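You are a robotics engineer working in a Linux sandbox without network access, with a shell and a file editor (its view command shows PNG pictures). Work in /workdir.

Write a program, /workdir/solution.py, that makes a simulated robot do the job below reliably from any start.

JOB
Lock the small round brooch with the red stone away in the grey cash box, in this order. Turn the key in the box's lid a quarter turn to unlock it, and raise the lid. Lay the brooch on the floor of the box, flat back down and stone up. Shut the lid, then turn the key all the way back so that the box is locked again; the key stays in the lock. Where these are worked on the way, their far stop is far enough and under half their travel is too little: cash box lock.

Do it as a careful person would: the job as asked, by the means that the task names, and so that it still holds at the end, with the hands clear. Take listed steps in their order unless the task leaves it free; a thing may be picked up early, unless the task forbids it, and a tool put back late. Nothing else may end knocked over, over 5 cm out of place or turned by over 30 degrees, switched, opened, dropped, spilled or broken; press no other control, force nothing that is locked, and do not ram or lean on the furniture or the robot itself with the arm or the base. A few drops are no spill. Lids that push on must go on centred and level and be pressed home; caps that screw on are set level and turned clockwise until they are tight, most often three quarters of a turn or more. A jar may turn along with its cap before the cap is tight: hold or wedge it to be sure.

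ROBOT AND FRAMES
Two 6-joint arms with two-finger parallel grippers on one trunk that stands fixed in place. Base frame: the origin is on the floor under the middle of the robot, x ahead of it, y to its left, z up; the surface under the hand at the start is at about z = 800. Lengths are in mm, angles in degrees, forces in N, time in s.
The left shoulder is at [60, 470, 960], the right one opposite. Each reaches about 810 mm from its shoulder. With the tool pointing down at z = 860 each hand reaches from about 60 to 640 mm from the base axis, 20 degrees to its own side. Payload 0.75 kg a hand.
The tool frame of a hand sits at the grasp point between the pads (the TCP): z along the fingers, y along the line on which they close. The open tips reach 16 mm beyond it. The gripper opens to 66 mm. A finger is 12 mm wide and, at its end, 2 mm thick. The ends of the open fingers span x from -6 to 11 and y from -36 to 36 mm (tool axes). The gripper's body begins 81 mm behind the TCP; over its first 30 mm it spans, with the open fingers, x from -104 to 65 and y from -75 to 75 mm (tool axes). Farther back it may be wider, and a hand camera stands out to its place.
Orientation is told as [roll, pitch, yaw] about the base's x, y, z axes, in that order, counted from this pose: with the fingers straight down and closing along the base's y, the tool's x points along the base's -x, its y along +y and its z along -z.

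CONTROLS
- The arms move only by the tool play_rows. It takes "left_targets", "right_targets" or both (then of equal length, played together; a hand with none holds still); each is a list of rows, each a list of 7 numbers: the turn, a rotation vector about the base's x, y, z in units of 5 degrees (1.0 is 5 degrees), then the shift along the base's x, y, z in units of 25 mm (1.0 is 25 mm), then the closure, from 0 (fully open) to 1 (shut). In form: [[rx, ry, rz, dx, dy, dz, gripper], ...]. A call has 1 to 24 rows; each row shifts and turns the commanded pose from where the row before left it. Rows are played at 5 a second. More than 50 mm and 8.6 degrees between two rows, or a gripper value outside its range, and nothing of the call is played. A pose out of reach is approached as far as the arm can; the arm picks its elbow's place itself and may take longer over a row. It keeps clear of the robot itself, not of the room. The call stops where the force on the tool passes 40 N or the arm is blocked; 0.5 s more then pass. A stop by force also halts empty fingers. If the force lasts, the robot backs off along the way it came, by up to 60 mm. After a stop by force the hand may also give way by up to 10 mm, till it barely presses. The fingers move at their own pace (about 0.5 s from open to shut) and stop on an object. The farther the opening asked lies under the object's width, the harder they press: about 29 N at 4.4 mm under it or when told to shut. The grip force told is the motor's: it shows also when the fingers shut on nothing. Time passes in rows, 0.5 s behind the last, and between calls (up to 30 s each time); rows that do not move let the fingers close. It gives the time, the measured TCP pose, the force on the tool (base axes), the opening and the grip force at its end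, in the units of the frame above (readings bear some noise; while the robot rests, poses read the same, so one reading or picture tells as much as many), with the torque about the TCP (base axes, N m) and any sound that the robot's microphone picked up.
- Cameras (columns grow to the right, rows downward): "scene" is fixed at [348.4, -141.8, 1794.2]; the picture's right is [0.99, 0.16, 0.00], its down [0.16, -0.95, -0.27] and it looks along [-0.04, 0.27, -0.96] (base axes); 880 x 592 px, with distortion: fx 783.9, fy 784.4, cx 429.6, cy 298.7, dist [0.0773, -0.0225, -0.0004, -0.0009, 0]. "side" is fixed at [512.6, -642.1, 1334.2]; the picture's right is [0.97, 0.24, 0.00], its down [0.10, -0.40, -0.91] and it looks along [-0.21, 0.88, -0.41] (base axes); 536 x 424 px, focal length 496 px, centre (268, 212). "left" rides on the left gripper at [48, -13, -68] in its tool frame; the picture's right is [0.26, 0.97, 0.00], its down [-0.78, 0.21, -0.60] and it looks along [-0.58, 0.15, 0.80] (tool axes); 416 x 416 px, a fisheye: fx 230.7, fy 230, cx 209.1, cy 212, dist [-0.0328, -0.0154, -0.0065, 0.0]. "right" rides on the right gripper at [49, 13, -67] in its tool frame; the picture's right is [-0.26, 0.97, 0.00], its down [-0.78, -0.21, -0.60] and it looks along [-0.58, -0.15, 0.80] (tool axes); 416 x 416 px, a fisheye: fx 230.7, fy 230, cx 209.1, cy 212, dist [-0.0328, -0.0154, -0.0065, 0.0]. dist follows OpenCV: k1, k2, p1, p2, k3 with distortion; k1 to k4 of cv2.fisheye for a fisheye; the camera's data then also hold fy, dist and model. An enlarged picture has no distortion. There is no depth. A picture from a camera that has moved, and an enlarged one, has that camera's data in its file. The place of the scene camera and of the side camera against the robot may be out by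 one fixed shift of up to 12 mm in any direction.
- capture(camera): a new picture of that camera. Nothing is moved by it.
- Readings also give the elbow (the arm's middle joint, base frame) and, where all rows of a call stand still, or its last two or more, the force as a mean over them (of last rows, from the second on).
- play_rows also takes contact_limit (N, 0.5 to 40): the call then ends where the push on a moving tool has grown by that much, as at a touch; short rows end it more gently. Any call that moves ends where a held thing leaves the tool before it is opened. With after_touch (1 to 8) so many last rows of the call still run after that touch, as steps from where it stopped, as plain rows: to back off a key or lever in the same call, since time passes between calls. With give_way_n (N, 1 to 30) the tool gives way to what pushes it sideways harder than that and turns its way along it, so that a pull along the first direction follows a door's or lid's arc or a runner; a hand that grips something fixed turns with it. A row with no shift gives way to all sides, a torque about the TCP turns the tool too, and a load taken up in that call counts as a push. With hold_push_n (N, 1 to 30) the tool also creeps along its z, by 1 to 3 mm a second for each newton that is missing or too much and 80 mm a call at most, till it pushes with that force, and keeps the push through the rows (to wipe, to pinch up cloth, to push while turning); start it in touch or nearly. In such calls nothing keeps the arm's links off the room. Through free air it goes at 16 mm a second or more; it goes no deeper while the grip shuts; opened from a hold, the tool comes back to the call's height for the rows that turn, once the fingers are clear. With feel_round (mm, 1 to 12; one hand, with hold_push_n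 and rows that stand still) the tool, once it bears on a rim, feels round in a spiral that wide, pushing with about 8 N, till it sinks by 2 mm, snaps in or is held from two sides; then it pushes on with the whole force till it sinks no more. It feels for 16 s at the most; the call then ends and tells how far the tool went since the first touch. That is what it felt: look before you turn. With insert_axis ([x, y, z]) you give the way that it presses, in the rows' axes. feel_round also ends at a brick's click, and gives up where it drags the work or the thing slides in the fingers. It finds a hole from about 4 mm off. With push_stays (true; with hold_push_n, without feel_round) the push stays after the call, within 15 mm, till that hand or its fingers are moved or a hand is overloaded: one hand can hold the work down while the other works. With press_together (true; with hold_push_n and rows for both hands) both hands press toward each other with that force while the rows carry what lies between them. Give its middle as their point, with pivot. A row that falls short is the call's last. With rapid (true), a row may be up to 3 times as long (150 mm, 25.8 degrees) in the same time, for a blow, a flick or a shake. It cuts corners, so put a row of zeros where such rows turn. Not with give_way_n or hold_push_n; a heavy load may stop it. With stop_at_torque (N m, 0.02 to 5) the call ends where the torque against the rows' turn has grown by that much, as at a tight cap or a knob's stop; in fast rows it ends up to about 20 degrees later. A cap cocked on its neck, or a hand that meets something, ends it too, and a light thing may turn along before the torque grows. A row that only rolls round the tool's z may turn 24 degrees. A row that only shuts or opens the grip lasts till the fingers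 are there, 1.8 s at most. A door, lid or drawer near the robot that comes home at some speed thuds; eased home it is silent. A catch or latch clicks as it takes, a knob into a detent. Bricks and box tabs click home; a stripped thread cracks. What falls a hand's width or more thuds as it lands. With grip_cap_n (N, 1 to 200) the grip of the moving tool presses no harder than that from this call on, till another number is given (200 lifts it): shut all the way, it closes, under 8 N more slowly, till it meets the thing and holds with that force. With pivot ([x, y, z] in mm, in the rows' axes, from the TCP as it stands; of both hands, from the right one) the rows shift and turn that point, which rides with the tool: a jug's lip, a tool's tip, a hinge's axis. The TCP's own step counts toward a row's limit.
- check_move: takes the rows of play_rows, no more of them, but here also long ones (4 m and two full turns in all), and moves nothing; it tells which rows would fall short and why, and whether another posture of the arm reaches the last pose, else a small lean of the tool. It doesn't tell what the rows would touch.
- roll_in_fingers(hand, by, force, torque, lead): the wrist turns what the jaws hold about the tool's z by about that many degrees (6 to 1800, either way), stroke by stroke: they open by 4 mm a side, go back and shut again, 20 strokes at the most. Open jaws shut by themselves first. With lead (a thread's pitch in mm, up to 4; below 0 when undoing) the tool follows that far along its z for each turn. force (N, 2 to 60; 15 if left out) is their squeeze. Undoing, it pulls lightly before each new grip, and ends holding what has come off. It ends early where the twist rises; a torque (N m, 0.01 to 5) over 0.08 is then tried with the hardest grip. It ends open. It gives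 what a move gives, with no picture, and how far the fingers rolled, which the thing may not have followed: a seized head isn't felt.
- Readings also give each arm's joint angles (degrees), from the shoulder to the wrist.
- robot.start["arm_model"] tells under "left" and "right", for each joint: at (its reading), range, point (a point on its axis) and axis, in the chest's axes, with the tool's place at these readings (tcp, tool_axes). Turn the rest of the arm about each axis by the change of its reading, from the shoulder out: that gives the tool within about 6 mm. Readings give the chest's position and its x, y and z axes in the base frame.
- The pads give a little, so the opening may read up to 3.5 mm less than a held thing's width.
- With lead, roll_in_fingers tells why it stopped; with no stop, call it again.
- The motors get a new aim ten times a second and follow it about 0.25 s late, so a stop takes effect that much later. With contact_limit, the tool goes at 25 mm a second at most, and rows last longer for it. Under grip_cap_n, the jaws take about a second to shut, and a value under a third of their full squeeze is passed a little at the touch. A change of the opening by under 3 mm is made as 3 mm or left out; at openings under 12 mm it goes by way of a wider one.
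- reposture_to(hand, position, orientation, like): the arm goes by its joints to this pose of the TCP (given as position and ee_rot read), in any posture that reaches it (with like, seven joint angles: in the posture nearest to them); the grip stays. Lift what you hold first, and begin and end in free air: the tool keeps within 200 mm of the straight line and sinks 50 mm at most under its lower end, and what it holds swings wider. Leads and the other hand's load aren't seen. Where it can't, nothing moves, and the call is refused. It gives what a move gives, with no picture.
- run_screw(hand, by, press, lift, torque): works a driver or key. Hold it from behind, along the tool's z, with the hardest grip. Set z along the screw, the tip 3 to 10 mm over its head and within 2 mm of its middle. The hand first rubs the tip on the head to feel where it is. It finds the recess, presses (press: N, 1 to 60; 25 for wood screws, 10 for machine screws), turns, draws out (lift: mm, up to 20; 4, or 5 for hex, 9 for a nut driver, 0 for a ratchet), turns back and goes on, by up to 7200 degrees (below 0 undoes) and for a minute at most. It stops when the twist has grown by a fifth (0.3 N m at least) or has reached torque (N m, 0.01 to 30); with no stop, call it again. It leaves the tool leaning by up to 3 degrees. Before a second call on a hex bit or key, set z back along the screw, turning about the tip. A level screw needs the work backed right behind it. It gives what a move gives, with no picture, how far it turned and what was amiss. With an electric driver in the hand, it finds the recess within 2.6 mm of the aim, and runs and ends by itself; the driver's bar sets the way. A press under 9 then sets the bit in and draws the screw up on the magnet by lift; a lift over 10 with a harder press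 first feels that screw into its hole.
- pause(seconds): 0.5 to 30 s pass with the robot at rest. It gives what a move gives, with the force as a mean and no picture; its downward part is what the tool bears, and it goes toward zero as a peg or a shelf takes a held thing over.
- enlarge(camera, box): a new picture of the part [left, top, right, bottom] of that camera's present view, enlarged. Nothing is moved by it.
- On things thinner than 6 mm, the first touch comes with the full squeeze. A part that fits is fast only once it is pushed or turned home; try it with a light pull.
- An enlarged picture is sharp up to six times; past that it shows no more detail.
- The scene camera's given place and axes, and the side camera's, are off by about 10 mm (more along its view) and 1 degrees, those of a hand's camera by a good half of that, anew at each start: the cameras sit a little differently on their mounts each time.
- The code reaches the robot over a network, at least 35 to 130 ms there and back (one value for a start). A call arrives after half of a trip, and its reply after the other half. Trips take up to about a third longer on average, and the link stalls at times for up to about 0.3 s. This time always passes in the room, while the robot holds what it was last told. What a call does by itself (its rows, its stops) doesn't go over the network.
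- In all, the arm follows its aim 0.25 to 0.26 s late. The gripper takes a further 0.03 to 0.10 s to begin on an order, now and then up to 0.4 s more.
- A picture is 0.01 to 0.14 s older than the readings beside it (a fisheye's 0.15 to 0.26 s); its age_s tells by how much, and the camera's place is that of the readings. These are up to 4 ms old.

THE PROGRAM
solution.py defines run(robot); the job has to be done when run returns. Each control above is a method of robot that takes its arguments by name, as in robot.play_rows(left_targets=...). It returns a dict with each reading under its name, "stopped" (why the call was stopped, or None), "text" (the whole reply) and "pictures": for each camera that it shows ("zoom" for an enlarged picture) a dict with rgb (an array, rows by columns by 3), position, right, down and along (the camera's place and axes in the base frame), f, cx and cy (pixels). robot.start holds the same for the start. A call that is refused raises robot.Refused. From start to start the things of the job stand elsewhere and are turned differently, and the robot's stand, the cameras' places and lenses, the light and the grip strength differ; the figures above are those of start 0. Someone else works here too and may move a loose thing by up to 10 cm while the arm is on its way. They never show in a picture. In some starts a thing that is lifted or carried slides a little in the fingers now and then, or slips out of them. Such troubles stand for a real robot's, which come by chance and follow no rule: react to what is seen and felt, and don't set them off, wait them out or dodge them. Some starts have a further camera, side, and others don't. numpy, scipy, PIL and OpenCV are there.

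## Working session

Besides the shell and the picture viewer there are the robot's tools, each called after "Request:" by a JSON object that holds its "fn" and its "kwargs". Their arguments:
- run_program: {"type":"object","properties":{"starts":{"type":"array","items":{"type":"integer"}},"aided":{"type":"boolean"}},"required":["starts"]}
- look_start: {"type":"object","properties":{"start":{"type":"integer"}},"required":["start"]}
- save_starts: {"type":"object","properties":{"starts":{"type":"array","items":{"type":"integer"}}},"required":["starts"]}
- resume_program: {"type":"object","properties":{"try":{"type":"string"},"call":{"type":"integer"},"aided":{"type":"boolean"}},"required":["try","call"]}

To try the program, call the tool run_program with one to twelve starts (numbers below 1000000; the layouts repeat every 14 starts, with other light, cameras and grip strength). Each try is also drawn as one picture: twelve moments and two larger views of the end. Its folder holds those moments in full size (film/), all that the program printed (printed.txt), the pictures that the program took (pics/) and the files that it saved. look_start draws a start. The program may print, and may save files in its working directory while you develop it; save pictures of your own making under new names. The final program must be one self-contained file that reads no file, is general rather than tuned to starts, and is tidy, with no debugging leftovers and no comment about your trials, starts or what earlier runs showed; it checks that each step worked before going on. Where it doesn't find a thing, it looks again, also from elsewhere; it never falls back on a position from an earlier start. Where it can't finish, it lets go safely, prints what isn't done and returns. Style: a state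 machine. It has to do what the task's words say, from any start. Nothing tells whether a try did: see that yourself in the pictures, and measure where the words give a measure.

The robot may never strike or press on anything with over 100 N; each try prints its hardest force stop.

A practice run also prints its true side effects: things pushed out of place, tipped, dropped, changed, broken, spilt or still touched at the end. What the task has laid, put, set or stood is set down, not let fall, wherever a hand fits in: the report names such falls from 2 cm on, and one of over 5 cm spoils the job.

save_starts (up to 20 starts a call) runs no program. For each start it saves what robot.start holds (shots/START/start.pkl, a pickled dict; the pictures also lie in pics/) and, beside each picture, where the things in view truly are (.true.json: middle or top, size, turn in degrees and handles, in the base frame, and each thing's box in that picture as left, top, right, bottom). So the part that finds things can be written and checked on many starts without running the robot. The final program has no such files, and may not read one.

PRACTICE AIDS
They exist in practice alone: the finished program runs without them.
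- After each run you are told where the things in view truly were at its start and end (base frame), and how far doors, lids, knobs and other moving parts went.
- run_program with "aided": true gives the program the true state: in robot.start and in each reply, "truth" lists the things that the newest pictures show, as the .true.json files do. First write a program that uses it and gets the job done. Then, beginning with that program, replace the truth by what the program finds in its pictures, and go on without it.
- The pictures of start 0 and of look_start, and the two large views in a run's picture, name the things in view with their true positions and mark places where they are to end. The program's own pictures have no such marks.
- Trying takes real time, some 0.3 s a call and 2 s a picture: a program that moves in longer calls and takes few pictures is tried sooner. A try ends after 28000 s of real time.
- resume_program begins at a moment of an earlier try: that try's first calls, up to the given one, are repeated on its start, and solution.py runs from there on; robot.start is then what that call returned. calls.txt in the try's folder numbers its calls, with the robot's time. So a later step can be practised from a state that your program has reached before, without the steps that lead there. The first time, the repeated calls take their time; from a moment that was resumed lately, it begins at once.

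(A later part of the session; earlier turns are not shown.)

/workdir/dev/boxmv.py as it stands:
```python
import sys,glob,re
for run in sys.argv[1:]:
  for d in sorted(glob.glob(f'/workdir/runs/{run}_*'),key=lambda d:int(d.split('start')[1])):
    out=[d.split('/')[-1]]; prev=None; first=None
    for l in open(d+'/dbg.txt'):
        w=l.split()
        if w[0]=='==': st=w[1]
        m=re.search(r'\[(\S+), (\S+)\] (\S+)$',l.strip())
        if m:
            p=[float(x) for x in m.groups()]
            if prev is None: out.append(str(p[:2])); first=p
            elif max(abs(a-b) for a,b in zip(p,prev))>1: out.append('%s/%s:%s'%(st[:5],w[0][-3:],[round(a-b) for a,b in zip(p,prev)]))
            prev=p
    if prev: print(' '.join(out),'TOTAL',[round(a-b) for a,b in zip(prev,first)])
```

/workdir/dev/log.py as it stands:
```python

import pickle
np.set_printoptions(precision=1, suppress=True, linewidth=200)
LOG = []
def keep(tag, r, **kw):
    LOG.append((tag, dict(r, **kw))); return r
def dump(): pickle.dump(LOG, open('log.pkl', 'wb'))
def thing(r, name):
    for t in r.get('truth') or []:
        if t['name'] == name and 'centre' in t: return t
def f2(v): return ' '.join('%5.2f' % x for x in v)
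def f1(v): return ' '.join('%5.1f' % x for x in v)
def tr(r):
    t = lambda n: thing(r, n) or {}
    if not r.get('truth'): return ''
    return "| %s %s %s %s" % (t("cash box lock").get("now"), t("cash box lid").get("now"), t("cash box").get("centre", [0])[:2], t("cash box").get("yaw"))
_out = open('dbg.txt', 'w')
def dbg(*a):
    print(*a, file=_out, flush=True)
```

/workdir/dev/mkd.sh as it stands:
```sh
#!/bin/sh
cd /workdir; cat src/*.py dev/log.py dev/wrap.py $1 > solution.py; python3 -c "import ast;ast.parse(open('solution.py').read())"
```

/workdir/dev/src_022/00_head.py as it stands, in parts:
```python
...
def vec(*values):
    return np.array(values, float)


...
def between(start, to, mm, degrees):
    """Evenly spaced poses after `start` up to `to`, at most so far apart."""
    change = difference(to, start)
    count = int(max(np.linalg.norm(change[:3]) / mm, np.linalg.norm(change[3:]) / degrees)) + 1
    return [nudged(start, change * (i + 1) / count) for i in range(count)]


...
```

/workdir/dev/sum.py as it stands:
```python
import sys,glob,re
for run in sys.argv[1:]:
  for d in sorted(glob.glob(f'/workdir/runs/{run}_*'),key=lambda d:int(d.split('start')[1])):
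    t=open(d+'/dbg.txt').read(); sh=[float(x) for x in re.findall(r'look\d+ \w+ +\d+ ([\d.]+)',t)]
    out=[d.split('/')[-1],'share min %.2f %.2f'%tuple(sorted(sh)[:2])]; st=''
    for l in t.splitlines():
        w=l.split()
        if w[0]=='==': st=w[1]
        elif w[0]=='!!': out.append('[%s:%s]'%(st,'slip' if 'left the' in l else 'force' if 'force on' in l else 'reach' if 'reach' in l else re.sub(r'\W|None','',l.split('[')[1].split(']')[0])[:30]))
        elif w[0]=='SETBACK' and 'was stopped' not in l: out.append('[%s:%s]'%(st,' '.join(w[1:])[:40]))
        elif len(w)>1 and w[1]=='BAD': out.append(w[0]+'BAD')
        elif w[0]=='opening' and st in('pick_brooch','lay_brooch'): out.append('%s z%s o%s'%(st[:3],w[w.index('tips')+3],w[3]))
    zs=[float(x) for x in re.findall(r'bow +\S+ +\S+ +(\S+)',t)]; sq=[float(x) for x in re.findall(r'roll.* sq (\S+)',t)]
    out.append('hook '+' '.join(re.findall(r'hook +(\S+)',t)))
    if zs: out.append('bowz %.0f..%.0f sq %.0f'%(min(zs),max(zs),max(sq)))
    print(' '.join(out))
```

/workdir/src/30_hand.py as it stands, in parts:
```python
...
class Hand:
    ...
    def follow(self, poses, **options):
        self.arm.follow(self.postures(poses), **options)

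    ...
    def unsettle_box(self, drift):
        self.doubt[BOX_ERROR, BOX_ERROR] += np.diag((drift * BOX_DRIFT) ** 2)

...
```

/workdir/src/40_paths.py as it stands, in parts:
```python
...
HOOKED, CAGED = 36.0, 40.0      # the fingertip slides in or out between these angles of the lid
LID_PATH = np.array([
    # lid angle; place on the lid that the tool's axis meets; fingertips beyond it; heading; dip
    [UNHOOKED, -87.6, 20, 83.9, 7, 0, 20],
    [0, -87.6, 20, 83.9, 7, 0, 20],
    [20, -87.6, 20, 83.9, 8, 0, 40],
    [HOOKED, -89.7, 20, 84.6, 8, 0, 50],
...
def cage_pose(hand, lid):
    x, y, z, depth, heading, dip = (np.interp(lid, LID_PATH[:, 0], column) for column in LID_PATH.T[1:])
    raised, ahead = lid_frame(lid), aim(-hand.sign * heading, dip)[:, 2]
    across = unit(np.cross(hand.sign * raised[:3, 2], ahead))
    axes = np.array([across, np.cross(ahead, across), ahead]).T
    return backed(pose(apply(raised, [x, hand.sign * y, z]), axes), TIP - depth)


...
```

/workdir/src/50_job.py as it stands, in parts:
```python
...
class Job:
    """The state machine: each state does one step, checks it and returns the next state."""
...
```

Request:
{"fn": "run_program", "kwargs": {"starts": [42,43,44,46,47,48,49,50,51,52,54,55], "aided": true}}

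```text
start 42: the program ran to its end; ended at 186 s after 106 calls; force stops 0; side effects: none; picture: runs/024_start42/film.png
truly, at the start (base frame, mm): cash box lock middle [445.0, 53.0, 877.0], turned to -0.0 degrees (shut 0.0, open 90.0); cash box lid middle [498.0, 53.0, 878.0], turned to -0.0 degrees (shut 0.0, open 100.0); brooch middle [339.0, 138.0, 806.0], turned 132.0 degrees; cash box key middle [445.0, 53.0, 901.0], turned 90.0 degrees; moisture meter switch middle [400.0, 326.0, 833.0], slid to 0.0 (shut 0.0, open 22.0); moisture meter middle [419.0, 285.0, 812.0], turned -70.0 degrees; stuffed envelope middle [400.0, -217.0, 812.0], turned -90.0 degrees; stuffed envelope middle [400.0, -217.0, 804.0], turned -90.0 degrees; cash box middle [500.0, 53.0, 830.0], turned -90.0 degrees
truly, at the end (base frame, mm): cash box lock middle [415.0, 56.0, 877.0], turned to -0.0 degrees (shut 0.0, open 90.0); cash box lid middle [468.0, 57.0, 878.0], turned to -0.0 degrees (shut 0.0, open 100.0); brooch middle [471.0, 80.0, 810.0], turned 87.0 degrees; moisture meter switch middle [400.0, 326.0, 833.0], slid to 0.0 (shut 0.0, open 22.0); moisture meter middle [419.0, 285.0, 812.0], turned -70.0 degrees; stuffed envelope middle [400.0, -217.0, 812.0], turned -90.0 degrees; stuffed envelope middle [400.0, -217.0, 804.0], turned -90.0 degrees; stored box middle [680.0, 433.0, 950.0], turned 90.0 degrees; cash box key middle [415.0, 56.0, 901.0], turned 91.0 degrees; stored box middle [680.0, 433.0, 850.0], turned -90.0 degrees; cash box middle [470.0, 57.0, 830.0], turned -89.0 degrees
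truly, parts that move: cash box lock turns from 0 (shut) to 90 (open) degrees: -0 at the start, -0 to 90 on the way, -0 at the end; cash box lid turns from 0 (shut) to 100 (open) degrees: -0 at the start, -0 to 100 on the way, -0 at the end; moisture meter switch slides from 0 (shut) to 22 (open) mm: 0 at the start, 0 to 0 on the way, 0 at the end
shut_lid: the box is not where it was
The brooch is locked away in the cash box.

start 43: the program ran to its end; ended at 182 s after 107 calls; force stops 0; side effects: none; picture: runs/024_start43/film.png
truly, at the start (base frame, mm): cash box lock middle [495.0, -124.0, 877.0], turned to -0.0 degrees (shut 0.0, open 90.0); cash box lid middle [548.0, -124.0, 878.0], turned to -0.0 degrees (shut 0.0, open 100.0); brooch middle [413.0, -96.0, 806.0], turned 53.0 degrees; cash box key middle [495.0, -124.0, 901.0], turned 90.0 degrees; cash box middle [550.0, -124.0, 830.0], turned -90.0 degrees; stuffed envelope middle [450.0, -394.0, 812.0], turned -90.0 degrees; stuffed envelope middle [450.0, -394.0, 804.0], turned -90.0 degrees
truly, at the end (base frame, mm): cash box lock middle [474.0, -125.0, 877.0], turned to -0.0 degrees (shut 0.0, open 90.0); cash box lid middle [527.0, -127.0, 878.0], turned to -0.0 degrees (shut 0.0, open 100.0); brooch middle [529.0, -154.0, 810.0], turned 92.0 degrees; stuffed envelope middle [450.0, -394.0, 812.0], turned -90.0 degrees; stuffed envelope middle [450.0, -394.0, 804.0], turned -90.0 degrees; cash box key middle [474.0, -125.0, 901.0], turned 88.0 degrees; moisture meter switch middle [450.0, 149.0, 833.0], slid to 0.0 (shut 0.0, open 22.0); moisture meter middle [469.0, 108.0, 812.0], turned -70.0 degrees; cash box middle [529.0, -127.0, 830.0], turned -92.0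 degrees; stored box middle [730.0, 256.0, 950.0], turned 90.0 degrees
truly, parts that move: cash box lock turns from 0 (shut) to 90 (open) degrees: -0 at the start, -0 to 90 on the way, -0 at the end; cash box lid turns from 0 (shut) to 100 (open) degrees: -0 at the start, -0 to 100 on the way, -0 at the end; moisture meter switch slides from 0 (shut) to 22 (open) mm: 0 at the start, 0 to 0 on the way, 0 at the end
shut_lid: the box is not where it was
The brooch is locked away in the cash box.

start 44: the program ran to its end; ended at 184 s after 107 calls; force stops 0; side effects: none; picture: runs/024_start44/film.png
truly, at the start (base frame, mm): cash box lock middle [495.0, 72.0, 877.0], turned to -0.0 degrees (shut 0.0, open 90.0); cash box lid middle [548.0, 72.0, 878.0], turned to -0.0 degrees (shut 0.0, open 100.0); brooch middle [388.0, 10.0, 806.0], turned -134.0 degrees; cash box key middle [495.0, 72.0, 901.0], turned 90.0 degrees; moisture meter switch middle [450.0, 345.0, 833.0], slid to 0.0 (shut 0.0, open 22.0); stuffed envelope middle [450.0, -198.0, 812.0], turned -90.0 degrees; moisture meter middle [469.0, 304.0, 812.0], turned -70.0 degrees; stuffed envelope middle [450.0, -198.0, 804.0], turned -90.0 degrees; cash box middle [550.0, 72.0, 830.0], turned -90.0 degrees
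truly, at the end (base frame, mm): cash box lock middle [459.0, 81.0, 877.0], turned to -0.0 degrees (shut 0.0, open 90.0); cash box lid middle [512.0, 82.0, 878.0], turned to -0.0 degrees (shut 0.0, open 100.0); brooch middle [515.0, 103.0, 810.0], turned -177.0 degrees; moisture meter switch middle [450.0, 345.0, 833.0], slid to 0.0 (shut 0.0, open 22.0); moisture meter middle [469.0, 304.0, 812.0], turned -70.0 degrees; stuffed envelope middle [450.0, -198.0, 812.0], turned -90.0 degrees; stuffed envelope middle [450.0, -198.0, 804.0], turned -90.0 degrees; cash box key middle [459.0, 81.0, 901.0], turned 90.0 degrees; stored box middle [730.0, 452.0, 950.0], turned 90.0 degrees; cash box middle [514.0, 82.0, 830.0], turned -90.0 degrees; stored box middle [730.0, 452.0, 850.0], turned -90.0 degrees
truly, parts that move: cash box lock turns from 0 (shut) to 90 (open) degrees: -0 at the start, -0 to 90 on the way, -0 at the end; cash box lid turns from 0 (shut) to 100 (open) degrees: -0 at the start, -0 to 100 on the way, -0 at the end; moisture meter switch slides from 0 (shut) to 22 (open) mm: 0 at the start, 0 to 0 on the way, 0 at the end
shut_lid: the box is not where it was
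The brooch is locked away in the cash box.

start 46: the program ran to its end; ended at 189 s after 111 calls; force stops 0; side effects: none; picture: runs/024_start46/film.png
truly, at the start (base frame, mm): cash box lock middle [445.0, -140.0, 877.0], turned to 0.0 degrees (shut 0.0, open 90.0); cash box lid middle [498.0, -140.0, 878.0], turned to -0.0 degrees (shut 0.0, open 100.0); brooch middle [337.0, -248.0, 806.0], turned -143.0 degrees; stuffed envelope middle [400.0, -410.0, 812.0], turned -90.0 degrees; cash box key middle [445.0, -140.0, 901.0], turned 90.0 degrees; stuffed envelope middle [400.0, -410.0, 804.0], turned -90.0 degrees; stored box middle [680.0, 240.0, 950.0], turned 90.0 degrees; cash box middle [500.0, -140.0, 830.0], turned -90.0 degrees
truly, at the end (base frame, mm): cash box lock middle [408.0, -142.0, 877.0], turned to -0.0 degrees (shut 0.0, open 90.0); cash box lid middle [461.0, -144.0, 878.0], turned to -0.0 degrees (shut 0.0, open 100.0); brooch middle [461.0, -167.0, 810.0], turned -102.0 degrees; stuffed envelope middle [400.0, -410.0, 812.0], turned -90.0 degrees; stuffed envelope middle [400.0, -410.0, 804.0], turned -90.0 degrees; cash box key middle [408.0, -142.0, 901.0], turned 88.0 degrees; moisture meter switch middle [400.0, 133.0, 833.0], slid to 0.0 (shut 0.0, open 22.0); cash box middle [462.0, -144.0, 830.0], turned -92.0 degrees; stored box middle [680.0, 240.0, 950.0], turned 90.0 degrees; moisture meter middle [419.0, 92.0, 812.0], turned -70.0 degrees; stored box middle [680.0, 240.0, 850.0], turned -90.0 degrees; duster middle [697.0, -448.0, 801.0], its own corners [[792.0, -535.0, 801.0], [785.0, -358.0, 801.0], [608.0, -363.0, 801.0], [615.0, -540.0, 801.0]], 100% lying open
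truly, parts that move: cash box lock turns from 0 (shut) to 90 (open) degrees: 0 at the start, 0 to 90 on the way, -0 at the end; cash box lid turns from 0 (shut) to 100 (open) degrees: -0 at the start, -0 to 100 on the way, -0 at the end; moisture meter switch slides from 0 (shut) to 22 (open) mm: 0 at the start, 0 to 0 on the way, 0 at the end
shut_lid: the box is not where it was
The brooch is locked away in the cash box.

start 47: the program ran to its end; ended at 184 s after 114 calls; force stops 0; side effects: none; picture: runs/024_start47/film.png
truly, at the start (base frame, mm): cash box lock middle [445.0, -67.0, 877.0], turned to -0.0 degrees (shut 0.0, open 90.0); cash box lid middle [498.0, -67.0, 878.0], turned to -0.0 degrees (shut 0.0, open 100.0); brooch middle [330.0, -143.0, 806.0], turned 155.0 degrees; cash box key middle [445.0, -67.0, 901.0], turned 90.0 degrees; moisture meter switch middle [400.0, 206.0, 833.0], slid to 0.0 (shut 0.0, open 22.0); moisture meter middle [419.0, 165.0, 812.0], turned -70.0 degrees; stuffed envelope middle [400.0, -337.0, 812.0], turned -90.0 degrees; stuffed envelope middle [400.0, -337.0, 804.0], turned -90.0 degrees; cash box middle [500.0, -67.0, 830.0], turned -90.0 degrees
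truly, at the end (base frame, mm): cash box lock middle [407.0, -70.0, 877.0], turned to -0.0 degrees (shut 0.0, open 90.0); cash box lid middle [460.0, -72.0, 878.0], turned to -0.0 degrees (shut 0.0, open 100.0); brooch middle [461.0, -93.0, 810.0], turned -159.0 degrees; stuffed envelope middle [400.0, -337.0, 812.0], turned -90.0 degrees; stuffed envelope middle [400.0, -337.0, 804.0], turned -90.0 degrees; moisture meter switch middle [400.0, 206.0, 833.0], slid to 0.0 (shut 0.0, open 22.0); moisture meter middle [419.0, 165.0, 812.0], turned -70.0 degrees; stored box middle [680.0, 313.0, 950.0], turned 90.0 degrees; cash box key middle [407.0, -70.0, 901.0], turned 88.0 degrees; stored box middle [680.0, 313.0, 850.0], turned -90.0 degrees; cash box middle [462.0, -72.0, 830.0], turned -92.0 degrees
truly, parts that move: cash box lock turns from 0 (shut) to 90 (open) degrees: -0 at the start, -0 to 90 on the way, -0 at the end; cash box lid turns from 0 (shut) to 100 (open) degrees: -0 at the start, -0 to 100 on the way, -0 at the end; moisture meter switch slides from 0 (shut) to 22 (open) mm: 0 at the start, 0 to 0 on the way, 0 at the end
shut_lid: the box is not where it was
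The brooch is locked away in the cash box.

start 48: the program ran to its end; ended at 181 s after 103 calls; force stops 0; side effects: none; picture: runs/024_start48/film.png
truly, at the start (base frame, mm): cash box lock middle [445.0, 105.0, 877.0], turned to -0.0 degrees (shut 0.0, open 90.0); cash box lid middle [498.0, 105.0, 878.0], turned to -0.0 degrees (shut 0.0, open 100.0); brooch middle [362.0, 140.0, 806.0], turned -38.0 degrees; cash box key middle [445.0, 105.0, 901.0], turned 90.0 degrees; moisture meter switch middle [400.0, 378.0, 833.0], slid to 0.0 (shut 0.0, open 22.0); moisture meter middle [419.0, 337.0, 812.0], turned -70.0 degrees; cash box middle [500.0, 105.0, 830.0], turned -90.0 degrees
truly, at the end (base frame, mm): cash box lock middle [412.0, 110.0, 877.0], turned to -0.0 degrees (shut 0.0, open 90.0); cash box lid middle [465.0, 112.0, 878.0], turned to -0.0 degrees (shut 0.0, open 100.0); brooch middle [469.0, 130.0, 810.0], turned -79.0 degrees; moisture meter switch middle [400.0, 378.0, 833.0], slid to 0.0 (shut 0.0, open 22.0); moisture meter middle [419.0, 337.0, 812.0], turned -70.0 degrees; cash box key middle [412.0, 110.0, 901.0], turned 92.0 degrees; stuffed envelope middle [400.0, -165.0, 812.0], turned -90.0 degrees; stuffed envelope middle [400.0, -165.0, 804.0], turned -90.0 degrees; stored box middle [680.0, 485.0, 950.0], turned 90.0 degrees; cash box middle [467.0, 112.0, 830.0], turned -88.0 degrees; stored box middle [680.0, 485.0, 850.0], turned -90.0 degrees
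truly, parts that move: cash box lock turns from 0 (shut) to 90 (open) degrees: -0 at the start, -0 to 90 on the way, -0 at the end; cash box lid turns from 0 (shut) to 100 (open) degrees: -0 at the start, -0 to 100 on the way, -0 at the end; moisture meter switch slides from 0 (shut) to 22 (open) mm: 0 at the start, 0 to 0 on the way, 0 at the end
shut_lid: the box is not where it was
The brooch is locked away in the cash box.

start 49: the program ran to its end; ended at 182 s after 107 calls; force stops 0; side effects: none; picture: runs/024_start49/film.png
truly, at the start (base frame, mm): cash box lock middle [445.0, -150.0, 877.0], turned to -0.0 degrees (shut 0.0, open 90.0); cash box lid middle [498.0, -150.0, 878.0], turned to -0.0 degrees (shut 0.0, open 100.0); brooch middle [329.0, -102.0, 806.0], turned 168.0 degrees; cash box key middle [445.0, -150.0, 901.0], turned 90.0 degrees; stuffed envelope middle [400.0, -420.0, 812.0], turned -90.0 degrees; stuffed envelope middle [400.0, -420.0, 804.0], turned -90.0 degrees; cash box middle [500.0, -150.0, 830.0], turned -90.0 degrees; stored box middle [680.0, 230.0, 950.0], turned 90.0 degrees
truly, at the end (base frame, mm): cash box lock middle [409.0, -151.0, 877.0], turned to -0.0 degrees (shut 0.0, open 90.0); cash box lid middle [462.0, -154.0, 878.0], turned to -0.0 degrees (shut 0.0, open 100.0); brooch middle [463.0, -175.0, 810.0], turned -153.0 degrees; stuffed envelope middle [400.0, -420.0, 812.0], turned -90.0 degrees; stuffed envelope middle [400.0, -420.0, 804.0], turned -90.0 degrees; cash box key middle [409.0, -151.0, 901.0], turned 87.0 degrees; moisture meter switch middle [400.0, 123.0, 833.0], slid to 0.0 (shut 0.0, open 22.0); cash box middle [464.0, -154.0, 830.0], turned -93.0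 degrees; stored box middle [680.0, 230.0, 950.0], turned 90.0 degrees; moisture meter middle [419.0, 82.0, 812.0], turned -70.0 degrees; stored box middle [680.0, 230.0, 850.0], turned -90.0 degrees; duster middle [697.0, -448.0, 801.0], its own corners [[792.0, -535.0, 801.0], [785.0, -358.0, 801.0], [608.0, -363.0, 801.0], [614.0, -540.0, 801.0]], 100% lying open
truly, parts that move: cash box lock turns from 0 (shut) to 90 (open) degrees: -0 at the start, -0 to 90 on the way, -0 at the end; cash box lid turns from 0 (shut) to 100 (open) degrees: -0 at the start, -0 to 100 on the way, -0 at the end; moisture meter switch slides from 0 (shut) to 22 (open) mm: 0 at the start, 0 to 0 on the way, 0 at the end
shut_lid: the box is not where it was
The brooch is locked away in the cash box.

start 50: the program ran to its end; ended at 175 s after 109 calls; force stops 0; side effects: none; picture: runs/024_start50/film.png
truly, at the start (base frame, mm): cash box lock middle [445.0, -152.0, 877.0], turned to 0.0 degrees (shut 0.0, open 90.0); cash box lid middle [498.0, -152.0, 878.0], turned to -0.0 degrees (shut 0.0, open 100.0); brooch middle [347.0, -123.0, 806.0], turned 29.0 degrees; cash box key middle [445.0, -152.0, 901.0], turned 90.0 degrees; stuffed envelope middle [400.0, -422.0, 812.0], turned -90.0 degrees; stuffed envelope middle [400.0, -422.0, 804.0], turned -90.0 degrees; cash box middle [500.0, -152.0, 830.0], turned -90.0 degrees
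truly, at the end (base frame, mm): cash box lock middle [421.0, -152.0, 877.0], turned to -0.0 degrees (shut 0.0, open 90.0); cash box lid middle [474.0, -155.0, 878.0], turned to -0.0 degrees (shut 0.0, open 100.0); brooch middle [475.0, -178.0, 810.0], turned 69.0 degrees; stuffed envelope middle [400.0, -422.0, 812.0], turned -90.0 degrees; stuffed envelope middle [400.0, -422.0, 804.0], turned -90.0 degrees; cash box key middle [421.0, -152.0, 901.0], turned 87.0 degrees; cash box middle [476.0, -155.0, 830.0], turned -93.0 degrees; moisture meter switch middle [400.0, 121.0, 833.0], slid to 0.0 (shut 0.0, open 22.0); stored box middle [680.0, 228.0, 950.0], turned 90.0 degrees; moisture meter middle [419.0, 80.0, 812.0], turned -70.0 degrees; duster middle [697.0, -398.0, 801.0], its own corners [[792.0, -485.0, 801.0], [785.0, -308.0, 801.0], [608.0, -313.0, 801.0], [614.0, -490.0, 801.0]], 100% lying open; stored box middle [680.0, 228.0, 850.0], turned -90.0 degrees
truly, parts that move: cash box lock turns from 0 (shut) to 90 (open) degrees: 0 at the start, 0 to 90 on the way, -0 at the end; cash box lid turns from 0 (shut) to 100 (open) degrees: -0 at the start, -0 to 100 on the way, -0 at the end; moisture meter switch slides from 0 (shut) to 22 (open) mm: 0 at the start, 0 to 0 on the way, 0 at the end
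shut_lid: the box is not where it was
The brooch is locked away in the cash box.

start 51: the program ran to its end; ended at 193 s after 111 calls; force stops 0; side effects: none; picture: runs/024_start51/film.png
truly, at the start (base frame, mm): cash box lock middle [445.0, -115.0, 877.0], turned to 0.0 degrees (shut 0.0, open 90.0); cash box lid middle [498.0, -115.0, 878.0], turned to -0.0 degrees (shut 0.0, open 100.0); brooch middle [359.0, -101.0, 806.0], turned 93.0 degrees; cash box key middle [445.0, -115.0, 901.0], turned 90.0 degrees; stuffed envelope middle [400.0, -385.0, 812.0], turned -90.0 degrees; stuffed envelope middle [400.0, -385.0, 804.0], turned -90.0 degrees; cash box middle [500.0, -115.0, 830.0], turned -90.0 degrees
truly, at the end (base frame, mm): cash box lock middle [411.0, -121.0, 877.0], turned to -0.0 degrees (shut 0.0, open 90.0); cash box lid middle [465.0, -122.0, 878.0], turned to -0.0 degrees (shut 0.0, open 100.0); brooch middle [465.0, -146.0, 810.0], turned 131.0 degrees; stuffed envelope middle [400.0, -385.0, 812.0], turned -90.0 degrees; stuffed envelope middle [400.0, -385.0, 804.0], turned -90.0 degrees; cash box key middle [411.0, -121.0, 901.0], turned 88.0 degrees; moisture meter switch middle [400.0, 158.0, 833.0], slid to 0.0 (shut 0.0, open 22.0); stored box middle [680.0, 265.0, 950.0], turned 90.0 degrees; moisture meter middle [419.0, 117.0, 812.0], turned -70.0 degrees; cash box middle [466.0, -122.0, 830.0], turned -92.0 degrees; stored box middle [680.0, 265.0, 850.0], turned -90.0 degrees; duster middle [697.0, -398.0, 801.0], its own corners [[792.0, -485.0, 801.0], [785.0, -308.0, 801.0], [608.0, -313.0, 801.0], [614.0, -490.0, 801.0]], 100% lying open
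truly, parts that move: cash box lock turns from 0 (shut) to 90 (open) degrees: 0 at the start, 0 to 90 on the way, -0 at the end; cash box lid turns from 0 (shut) to 100 (open) degrees: -0 at the start, -0 to 100 on the way, -0 at the end; moisture meter switch slides from 0 (shut) to 22 (open) mm: 0 at the start, 0 to 0 on the way, 0 at the end
shut_lid: the box is not where it was
The brooch is locked away in the cash box.

start 52: the program ran to its end; ended at 187 s after 111 calls; force stops 0; side effects: none; picture: runs/024_start52/film.png
truly, at the start (base frame, mm): cash box lock middle [491.0, 20.0, 877.0], turned to 0.0 degrees (shut 0.0, open 90.0); cash box lid middle [544.0, 20.0, 878.0], turned to -0.0 degrees (shut 0.0, open 100.0); brooch middle [331.0, -62.0, 806.0], turned 84.0 degrees; cash box key middle [491.0, 20.0, 901.0], turned 90.0 degrees; stuffed envelope middle [446.0, -250.0, 812.0], turned -90.0 degrees; moisture meter switch middle [446.0, 293.0, 833.0], slid to 0.0 (shut 0.0, open 22.0); stuffed envelope middle [446.0, -250.0, 804.0], turned -90.0 degrees; moisture meter middle [465.0, 252.0, 812.0], turned -70.0 degrees; cash box middle [546.0, 20.0, 830.0], turned -90.0 degrees
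truly, at the end (base frame, mm): cash box lock middle [469.0, 23.0, 877.0], turned to -0.0 degrees (shut 0.0, open 90.0); cash box lid middle [522.0, 23.0, 878.0], turned to -0.0 degrees (shut 0.0, open 100.0); brooch middle [524.0, 41.0, 810.0], turned 48.0 degrees; moisture meter switch middle [446.0, 293.0, 833.0], slid to 0.0 (shut 0.0, open 22.0); moisture meter middle [465.0, 252.0, 812.0], turned -70.0 degrees; stuffed envelope middle [446.0, -250.0, 812.0], turned -90.0 degrees; stuffed envelope middle [446.0, -250.0, 804.0], turned -90.0 degrees; stored box middle [726.0, 400.0, 950.0], turned 90.0 degrees; cash box key middle [469.0, 23.0, 901.0], turned 90.0 degrees; stored box middle [726.0, 400.0, 850.0], turned -90.0 degrees; duster middle [697.0, -398.0, 801.0], its own corners [[792.0, -485.0, 801.0], [785.0, -308.0, 801.0], [608.0, -313.0, 801.0], [614.0, -490.0, 801.0]], 100% lying open
truly, parts that move: cash box lock turns from 0 (shut) to 90 (open) degrees: 0 at the start, 0 to 90 on the way, -0 at the end; cash box lid turns from 0 (shut) to 100 (open) degrees: -0 at the start, -0 to 100 on the way, -0 at the end; moisture meter switch slides from 0 (shut) to 22 (open) mm: 0 at the start, 0 to 0 on the way, 0 at the end
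The brooch is locked away in the cash box.

start 54: the program ran to its end; ended at 194 s after 113 calls; force stops 0; side effects: none; picture: runs/024_start54/film.png
truly, at the start (base frame, mm): cash box lock middle [495.0, 55.0, 877.0], turned to -0.0 degrees (shut 0.0, open 90.0); cash box lid middle [548.0, 55.0, 878.0], turned to -0.0 degrees (shut 0.0, open 100.0); brooch middle [402.0, -19.0, 806.0], turned 148.0 degrees; cash box key middle [495.0, 55.0, 901.0], turned 90.0 degrees; moisture meter switch middle [450.0, 328.0, 833.0], slid to 0.0 (shut 0.0, open 22.0); moisture meter middle [469.0, 287.0, 812.0], turned -70.0 degrees; stuffed envelope middle [450.0, -215.0, 812.0], turned -90.0 degrees; stuffed envelope middle [450.0, -215.0, 804.0], turned -90.0 degrees; cash box middle [550.0, 55.0, 830.0], turned -90.0 degrees
truly, at the end (base frame, mm): cash box lock middle [475.0, 58.0, 877.0], turned to -0.0 degrees (shut 0.0, open 90.0); cash box lid middle [528.0, 59.0, 878.0], turned to -0.0 degrees (shut 0.0, open 100.0); brooch middle [528.0, 83.0, 810.0], turned 106.0 degrees; moisture meter switch middle [450.0, 328.0, 833.0], slid to 0.0 (shut 0.0, open 22.0); moisture meter middle [469.0, 287.0, 812.0], turned -70.0 degrees; stuffed envelope middle [450.0, -215.0, 812.0], turned -90.0 degrees; stuffed envelope middle [450.0, -215.0, 804.0], turned -90.0 degrees; cash box key middle [475.0, 58.0, 901.0], turned 92.0 degrees; stored box middle [730.0, 435.0, 950.0], turned 90.0 degrees; stored box middle [730.0, 435.0, 850.0], turned -90.0 degrees
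truly, parts that move: cash box lock turns from 0 (shut) to 90 (open) degrees: -0 at the start, -0 to 90 on the way, -0 at the end; cash box lid turns from 0 (shut) to 100 (open) degrees: -0 at the start, -0 to 100 on the way, -0 at the end; moisture meter switch slides from 0 (shut) to 22 (open) mm: 0 at the start, 0 to 0 on the way, 0 at the end
shut_lid: the box is not where it was
The brooch is locked away in the cash box.

start 55: the program ran to its end; ended at 187 s after 115 calls; force stops 0; side effects: none; picture: runs/024_start55/film.png
truly, at the start (base frame, mm): cash box lock middle [495.0, 82.0, 877.0], turned to 0.0 degrees (shut 0.0, open 90.0); cash box lid middle [548.0, 82.0, 878.0], turned to -0.0 degrees (shut 0.0, open 100.0); brooch middle [361.0, 65.0, 806.0], turned -141.0 degrees; cash box key middle [495.0, 82.0, 901.0], turned 90.0 degrees; stuffed envelope middle [450.0, -188.0, 812.0], turned -90.0 degrees; moisture meter switch middle [450.0, 355.0, 833.0], slid to 0.0 (shut 0.0, open 22.0); stuffed envelope middle [450.0, -188.0, 804.0], turned -90.0 degrees; moisture meter middle [469.0, 314.0, 812.0], turned -70.0 degrees; cash box middle [550.0, 82.0, 830.0], turned -90.0 degrees
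truly, at the end (base frame, mm): cash box lock middle [494.0, 82.0, 877.0], turned to -0.0 degrees (shut 0.0, open 90.0); cash box lid middle [547.0, 82.0, 878.0], turned to -0.0 degrees (shut 0.0, open 100.0); brooch middle [551.0, 102.0, 810.0], turned 175.0 degrees; moisture meter switch middle [450.0, 355.0, 833.0], slid to 0.0 (shut 0.0, open 22.0); moisture meter middle [469.0, 314.0, 812.0], turned -70.0 degrees; stuffed envelope middle [450.0, -188.0, 812.0], turned -90.0 degrees; stuffed envelope middle [450.0, -188.0, 804.0], turned -90.0 degrees; cash box key middle [494.0, 82.0, 901.0], turned 90.0 degrees; stored box middle [730.0, 462.0, 950.0], turned 90.0 degrees
truly, parts that move: cash box lock turns from 0 (shut) to 90 (open) degrees: 0 at the start, 0 to 90 on the way, -0 at the end; cash box lid turns from 0 (shut) to 100 (open) degrees: -0 at the start, -0 to 100 on the way, -0 at the end; moisture meter switch slides from 0 (shut) to 22 (open) mm: 0 at the start, 0 to 0 on the way, 0 at the end
The brooch is locked away in the cash box.
```

```bash
cd /workdir; python3 dev/boxmv.py 024; python3 dev/sum.py 024 | cut -c1-250; grep -A8 "== shut" runs/024_start42/dbg.txt | cut -c1-170;  grep shut runs/024_start42/trace.txt
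```

```text
024_start42 [500.0, 53.0] shut_/017:[-9, 3, 1] shut_/018:[-22, 3, 0] TOTAL [-30, 4, 1]
024_start43 [550.0, -124.0] shut_/016:[-14, -2, -1] shut_/017:[-8, -1, -1] TOTAL [-21, -3, -2]
024_start44 [550.0, 72.0] shut_/016:[-12, 3, 0] shut_/017:[-23, 6, 1] TOTAL [-36, 10, 0]
024_start46 [500.0, -140.0] shut_/016:[-14, -2, -1] shut_/017:[-23, -2, -1] TOTAL [-38, -4, -2]
024_start47 [500.0, -67.0] shut_/017:[-14, -3, -1] shut_/018:[-24, -3, -1] TOTAL [-38, -5, -2]
024_start48 [500.0, 105.0] shut_/016:[-13, 2, 1] shut_/017:[-19, 4, 1] TOTAL [-33, 7, 2]
024_start49 [500.0, -150.0] shut_/016:[-13, -3, -2] shut_/017:[-23, -2, -1] TOTAL [-36, -4, -3]
024_start50 [500.0, -152.0] shut_/016:[-14, -2, -1] shut_/017:[-10, 0, -2] TOTAL [-24, -3, -3]
024_start51 [500.0, -115.0] shut_/016:[-13, -4, -1] shut_/017:[-20, -4, -1] TOTAL [-34, -7, -2]
024_start52 [546.0, 20.0] shut_/016:[-15, 3, 0] shut_/017:[-8, 0, 1] TOTAL [-22, 3, 0]
024_start54 [550.0, 55.0] shut_/016:[-5, 2, 0] shut_/017:[-18, 4, 1] TOTAL [-20, 5, 2]
024_start55 [550.0, 82.0] TOTAL [-1, 0, 0]
024_start42 share min 0.46 0.53 pic z3.9 o42.6 lay z9.9 o55.5 [shut_lid:thud] look018BAD [shut_lid:the box is not where it was] look019BAD hook -84.7 -63.9 -62.2 -77.2 bowz 8..12 sq 25
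024_start43 share min 0.67 0.76 pic z5.4 o41.6 lay z8.0 o55.6 [shut_lid:thud] look017BAD [shut_lid:the box is not where it was] hook -85.2 -63.7 -62.5 -80.5 bowz 9..11 sq 7
024_start44 share min 0.43 0.48 pic z2.9 o43.2 lay z8.4 o56.0 [shut_lid:thud] look017BAD [shut_lid:the box is not where it was] look018BAD hook -87.5 -64.6 -62.2 -77.9 bowz 5..12 sq 23
024_start46 share min 0.46 0.57 pic z5.2 o43.5 lay z9.6 o56.5 [shut_lid:thud] look017BAD [shut_lid:the box is not where it was] look018BAD hook -86.2 -63.2 -63.0 -78.5 bowz 8..12 sq 16
024_start47 share min 0.49 0.80 [unlock:slip] pic z5.6 o41.4 lay z9.4 o55.4 [shut_lid:thud] look018BAD [shut_lid:the box is not where it was] [lock:slip] hook -84.6 -64.5 -62.2 -77.5 bowz 7..11 sq 8
024_start48 share min 0.55 0.57 pic z3.9 o43.2 lay z8.6 o56.4 [shut_lid:thud] look017BAD [shut_lid:the box is not where it was] look018BAD hook -85.2 -63.6 -61.2 -81.8 bowz 7..12 sq 23
024_start49 share min 0.49 0.55 pic z4.2 o43.0 lay z8.6 o56.0 [shut_lid:thud] look017BAD [shut_lid:the box is not where it was] look018BAD hook -86.0 -64.3 -60.8 -78.8 bowz 10..11 sq 22
024_start50 share min 0.60 0.81 pic z4.3 o43.3 lay z8.8 o56.3 [shut_lid:thud] look017BAD [shut_lid:the box is not where it was] hook -85.9 -64.4 -60.9 -78.1 bowz 8..10 sq 9
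024_start51 share min 0.43 0.55 pic z5.8 o41.8 lay z8.8 o55.8 [shut_lid:thud] look017BAD [shut_lid:the box is not where it was] look018BAD hook -84.5 -62.2 -61.3 -79.8 bowz 8..12 sq 15
024_start52 share min 0.76 0.80 pic z3.7 o42.5 lay z10.0 o55.4 [shut_lid:thud] hook -85.3 -64.7 -62.5 -78.9 bowz 7..14 sq 8
024_start54 share min 0.56 0.80 pic z4.9 o43.5 lay z8.9 o55.5 [shut_lid:thud] look017BAD [shut_lid:the box is not where it was] [lock:slip] hook -86.1 -63.6 -59.7 -75.3 bowz 9..10 sq 6
024_start55 share min 0.81 0.82 pic z3.5 o43.7 lay z8.6 o55.1 hook -83.5 -63.3 -60.7 -88.1 bowz 7..12 sq 6
== shut_lid 105.8
  look015 ok  176 0.94 at 105.5 162.3 229.7 innov   1.8   1.1  -1.7 lid 100.0  | 90.0 100.0 [501.0, 53.0] -90.0
  opening 42.0 -> 41.4 sq 0.1 tips 138.4 101.0 193.2 lean 68 q 17 33 76 78 38 -96
  look016 ok  233 0.90 at -23.0  17.7 178.8 innov  -0.0  -0.6  -2.5 lid 39.4 hook -62.2  20.9  58.1 | 90.0 40.0 [501.0, 52.0] -90.0
  look017 ok  256 0.83 at -39.5  19.3 184.5 innov   5.7  -0.5   0.4 lid 36.6 hook -77.2  22.8  60.9 | 90.0 37.9 [492.0, 55.0] -89.0
  !! 140.7 ['None', 'thud'] F   6.5 -15.3  -8.8
  look018 BAD 165 0.53 at -136.0  18.9 114.0 innov   7.1   2.4   2.2 lid -2.4  | 90.0 -0.0 [470.0, 58.0] -89.0
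  SETBACK the box is not where it was
== recover 140.7
111.3 shut_l n17 lead   0.1   0.1  -1.2   0.8   0.2 q3 86 tips 111.1 148.4 225.3 F -19 2 -1
113.7 shut_l n8 lead   0.3  -0.0  -1.6  -0.3  -0.5 q3 77 tips 138.1  99.8 196.0 F -19 7 0
114.8 shut_l n2 lead   0.3  -0.1  -1.4  -0.2  -0.3 q3 76 tips 139.0  99.8 196.4 F -14 6 1
124.7 shut_l n44 lead   0.1  -0.1  -1.7  -0.1   0.4 q3 71 tips -13.0  18.2 168.3 F -15 21 -5
127.1 shut_l n8 lead   0.5  -2.9  -0.8  -0.3   0.2 q3 77 tips -35.9  19.6 171.0 F 16 -22 -2
138.8 shut_l n37 lead  -0.0   0.7  -0.3  -0.2  -0.4 q3 102 tips -83.2  17.2  81.6 F -5 5 14
140.7 shut_l n7 lead  -0.0  -2.3  -0.4  -0.0   0.4 q3 105 tips -120.2  18.8 107.8 F 6 -15 -9
```

```bash
cd /workdir; cat > dev/x2.py <<'EOF'
def _rows(s, lid):
    n = 21 * vec(np.sin(np.radians(s)), np.cos(np.radians(s)))
    return [lid, -95 + n[0], 20, 64.2 + n[1], 8, 0, lid + s], [lid + 4, -94.3 + n[0], 20, 66.5 + n[1], 32, 0, lid + 4 + s]
_sw = Job.swing_lid
class Done(Exception): pass
def swing_lid(self, start, end):
    if start != HOOKED: return _sw(self, start, end)
    hand = self.hand
    for s in (26, 23, 20, 18, 16, 16):
        LID_PATH[3], LID_PATH[4] = _rows(s, HOOKED)
        hand.follow(between(hand.pose, cage_pose(hand, HOOKED), 2, 1))
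        dbg('slope', s, tr(hand.arm.reply))
        hand.unsettle_box(10); _sw(self, HOOKED, CAGED); hand.unsettle_box(10); _sw(self, CAGED, HOOKED)
    raise Done
Job.swing_lid = swing_lid
def run(robot):
    try: Job(robot).run()
    except Done: pass
EOF
dev/mkd.sh dev/x2.py
```

```text
(no output)
```

Request:
{"fn": "run_program", "kwargs": {"starts": [41,44,47], "aided": true}}

```text
start 41: the program ran to its end; ended at 99 s after 71 calls; force stops 0; side effects: cash key was pushed out of place; cash box lid is still touched; picture: runs/025_start41/film.png
truly, at the start (base frame, mm): cash box lock middle [495.0, 82.0, 877.0], turned to 0.0 degrees (shut 0.0, open 90.0); cash box lid middle [548.0, 82.0, 878.0], turned to -0.0 degrees (shut 0.0, open 100.0); brooch middle [361.0, 65.0, 806.0], turned -141.0 degrees; cash box key middle [495.0, 82.0, 901.0], turned 90.0 degrees; stuffed envelope middle [450.0, -188.0, 812.0], turned -90.0 degrees; stuffed envelope middle [450.0, -188.0, 804.0], turned -90.0 degrees; moisture meter switch middle [450.0, 355.0, 833.0], slid to 0.0 (shut 0.0, open 22.0); moisture meter middle [469.0, 314.0, 812.0], turned -70.0 degrees; cash box middle [550.0, 82.0, 830.0], turned -90.0 degrees
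truly, at the end (base frame, mm): cash box lock middle [532.0, 82.0, 955.0], turned to 90.0 degrees (shut 0.0, open 90.0); cash box lid middle [576.0, 82.0, 926.0], turned to 34.7 degrees (shut 0.0, open 100.0); brooch middle [361.0, 65.0, 806.0], turned -141.0 degrees; cash box top [552.0, 82.0, 804.0], turned -91.0 degrees; cash box key middle [545.0, 82.0, 975.0], turned -1.0 degrees; cash box middle [552.0, 82.0, 830.0], turned -91.0 degrees; moisture meter middle [469.0, 314.0, 812.0], turned -70.0 degrees; moisture meter switch middle [450.0, 355.0, 833.0], slid to 0.0 (shut 0.0, open 22.0); stuffed envelope middle [450.0, -188.0, 812.0], turned -90.0 degrees; stuffed envelope middle [450.0, -188.0, 804.0], turned -90.0 degrees; stored box middle [730.0, 462.0, 950.0], turned 90.0 degrees; stored box middle [730.0, 462.0, 850.0], turned -90.0 degrees
truly, parts that move: cash box lock turns from 0 (shut) to 90 (open) degrees: 0 at the start, 0 to 90 on the way, 90 at the end; cash box lid turns from 0 (shut) to 100 (open) degrees: -0 at the start, -0 to 39.1 on the way, 34.7 at the end; moisture meter switch slides from 0 (shut) to 22 (open) mm: 0 at the start, 0 to 0 on the way, 0 at the end

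start 44: the program ran to its end; ended at 93 s after 67 calls; force stops 0; side effects: cash key was pushed out of place; cash box lid is still touched; picture: runs/025_start44/film.png
truly, at the start (base frame, mm): cash box lock middle [495.0, 72.0, 877.0], turned to -0.0 degrees (shut 0.0, open 90.0); cash box lid middle [548.0, 72.0, 878.0], turned to -0.0 degrees (shut 0.0, open 100.0); brooch middle [388.0, 10.0, 806.0], turned -134.0 degrees; cash box key middle [495.0, 72.0, 901.0], turned 90.0 degrees; moisture meter switch middle [450.0, 345.0, 833.0], slid to 0.0 (shut 0.0, open 22.0); stuffed envelope middle [450.0, -198.0, 812.0], turned -90.0 degrees; moisture meter middle [469.0, 304.0, 812.0], turned -70.0 degrees; stuffed envelope middle [450.0, -198.0, 804.0], turned -90.0 degrees; cash box middle [550.0, 72.0, 830.0], turned -90.0 degrees
truly, at the end (base frame, mm): cash box lid middle [576.0, 72.0, 927.0], turned to 35.6 degrees (shut 0.0, open 100.0); brooch middle [388.0, 10.0, 806.0], turned -134.0 degrees; cash box top [552.0, 72.0, 804.0], turned -90.0 degrees; cash box key middle [546.0, 72.0, 976.0], turned 0.0 degrees; cash box middle [552.0, 72.0, 830.0], turned -90.0 degrees; moisture meter middle [469.0, 304.0, 812.0], turned -70.0 degrees; moisture meter switch middle [450.0, 345.0, 833.0], slid to 0.0 (shut 0.0, open 22.0); stuffed envelope middle [450.0, -198.0, 812.0], turned -90.0 degrees; stuffed envelope middle [450.0, -198.0, 804.0], turned -90.0 degrees; stored box middle [730.0, 452.0, 950.0], turned 90.0 degrees; stored box middle [730.0, 452.0, 850.0], turned -90.0 degrees
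truly, parts that move: cash box lock turns from 0 (shut) to 90 (open) degrees: -0 at the start, -0 to 90 on the way, 90 at the end; cash box lid turns from 0 (shut) to 100 (open) degrees: -0 at the start, -0 to 39.2 on the way, 35.6 at the end; moisture meter switch slides from 0 (shut) to 22 (open) mm: 0 at the start, 0 to 0 on the way, 0 at the end

start 47: the program ran to its end; ended at 94 s after 70 calls; force stops 0; side effects: cash key was pushed out of place; cash box lid is still touched; picture: runs/025_start47/film.png
truly, at the start (base frame, mm): cash box lock middle [445.0, -67.0, 877.0], turned to -0.0 degrees (shut 0.0, open 90.0); cash box lid middle [498.0, -67.0, 878.0], turned to -0.0 degrees (shut 0.0, open 100.0); brooch middle [330.0, -143.0, 806.0], turned 155.0 degrees; cash box key middle [445.0, -67.0, 901.0], turned 90.0 degrees; moisture meter switch middle [400.0, 206.0, 833.0], slid to 0.0 (shut 0.0, open 22.0); moisture meter middle [419.0, 165.0, 812.0], turned -70.0 degrees; stuffed envelope middle [400.0, -337.0, 812.0], turned -90.0 degrees; stuffed envelope middle [400.0, -337.0, 804.0], turned -90.0 degrees; cash box middle [500.0, -67.0, 830.0], turned -90.0 degrees
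truly, at the end (base frame, mm): cash box lock middle [486.0, -67.0, 958.0], turned to 90.0 degrees (shut 0.0, open 90.0); cash box lid middle [530.0, -66.0, 927.0], turned to 36.2 degrees (shut 0.0, open 100.0); brooch middle [330.0, -143.0, 806.0], turned 155.0 degrees; cash box top [504.0, -66.0, 804.0], turned -90.0 degrees; cash box key middle [500.0, -67.0, 977.0], turned 0.0 degrees; cash box middle [504.0, -66.0, 830.0], turned -90.0 degrees; stuffed envelope middle [400.0, -337.0, 812.0], turned -90.0 degrees; moisture meter switch middle [400.0, 206.0, 833.0], slid to 0.0 (shut 0.0, open 22.0); stuffed envelope middle [400.0, -337.0, 804.0], turned -90.0 degrees; moisture meter middle [419.0, 165.0, 812.0], turned -70.0 degrees; stored box middle [680.0, 313.0, 950.0], turned 90.0 degrees; stored box middle [680.0, 313.0, 850.0], turned -90.0 degrees
truly, parts that move: cash box lock turns from 0 (shut) to 90 (open) degrees: -0 at the start, -0 to 90 on the way, 90 at the end; cash box lid turns from 0 (shut) to 100 (open) degrees: -0 at the start, -0 to 39 on the way, 36.2 at the end; moisture meter switch slides from 0 (shut) to 22 (open) mm: 0 at the start, 0 to 0 on the way, 0 at the end
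```

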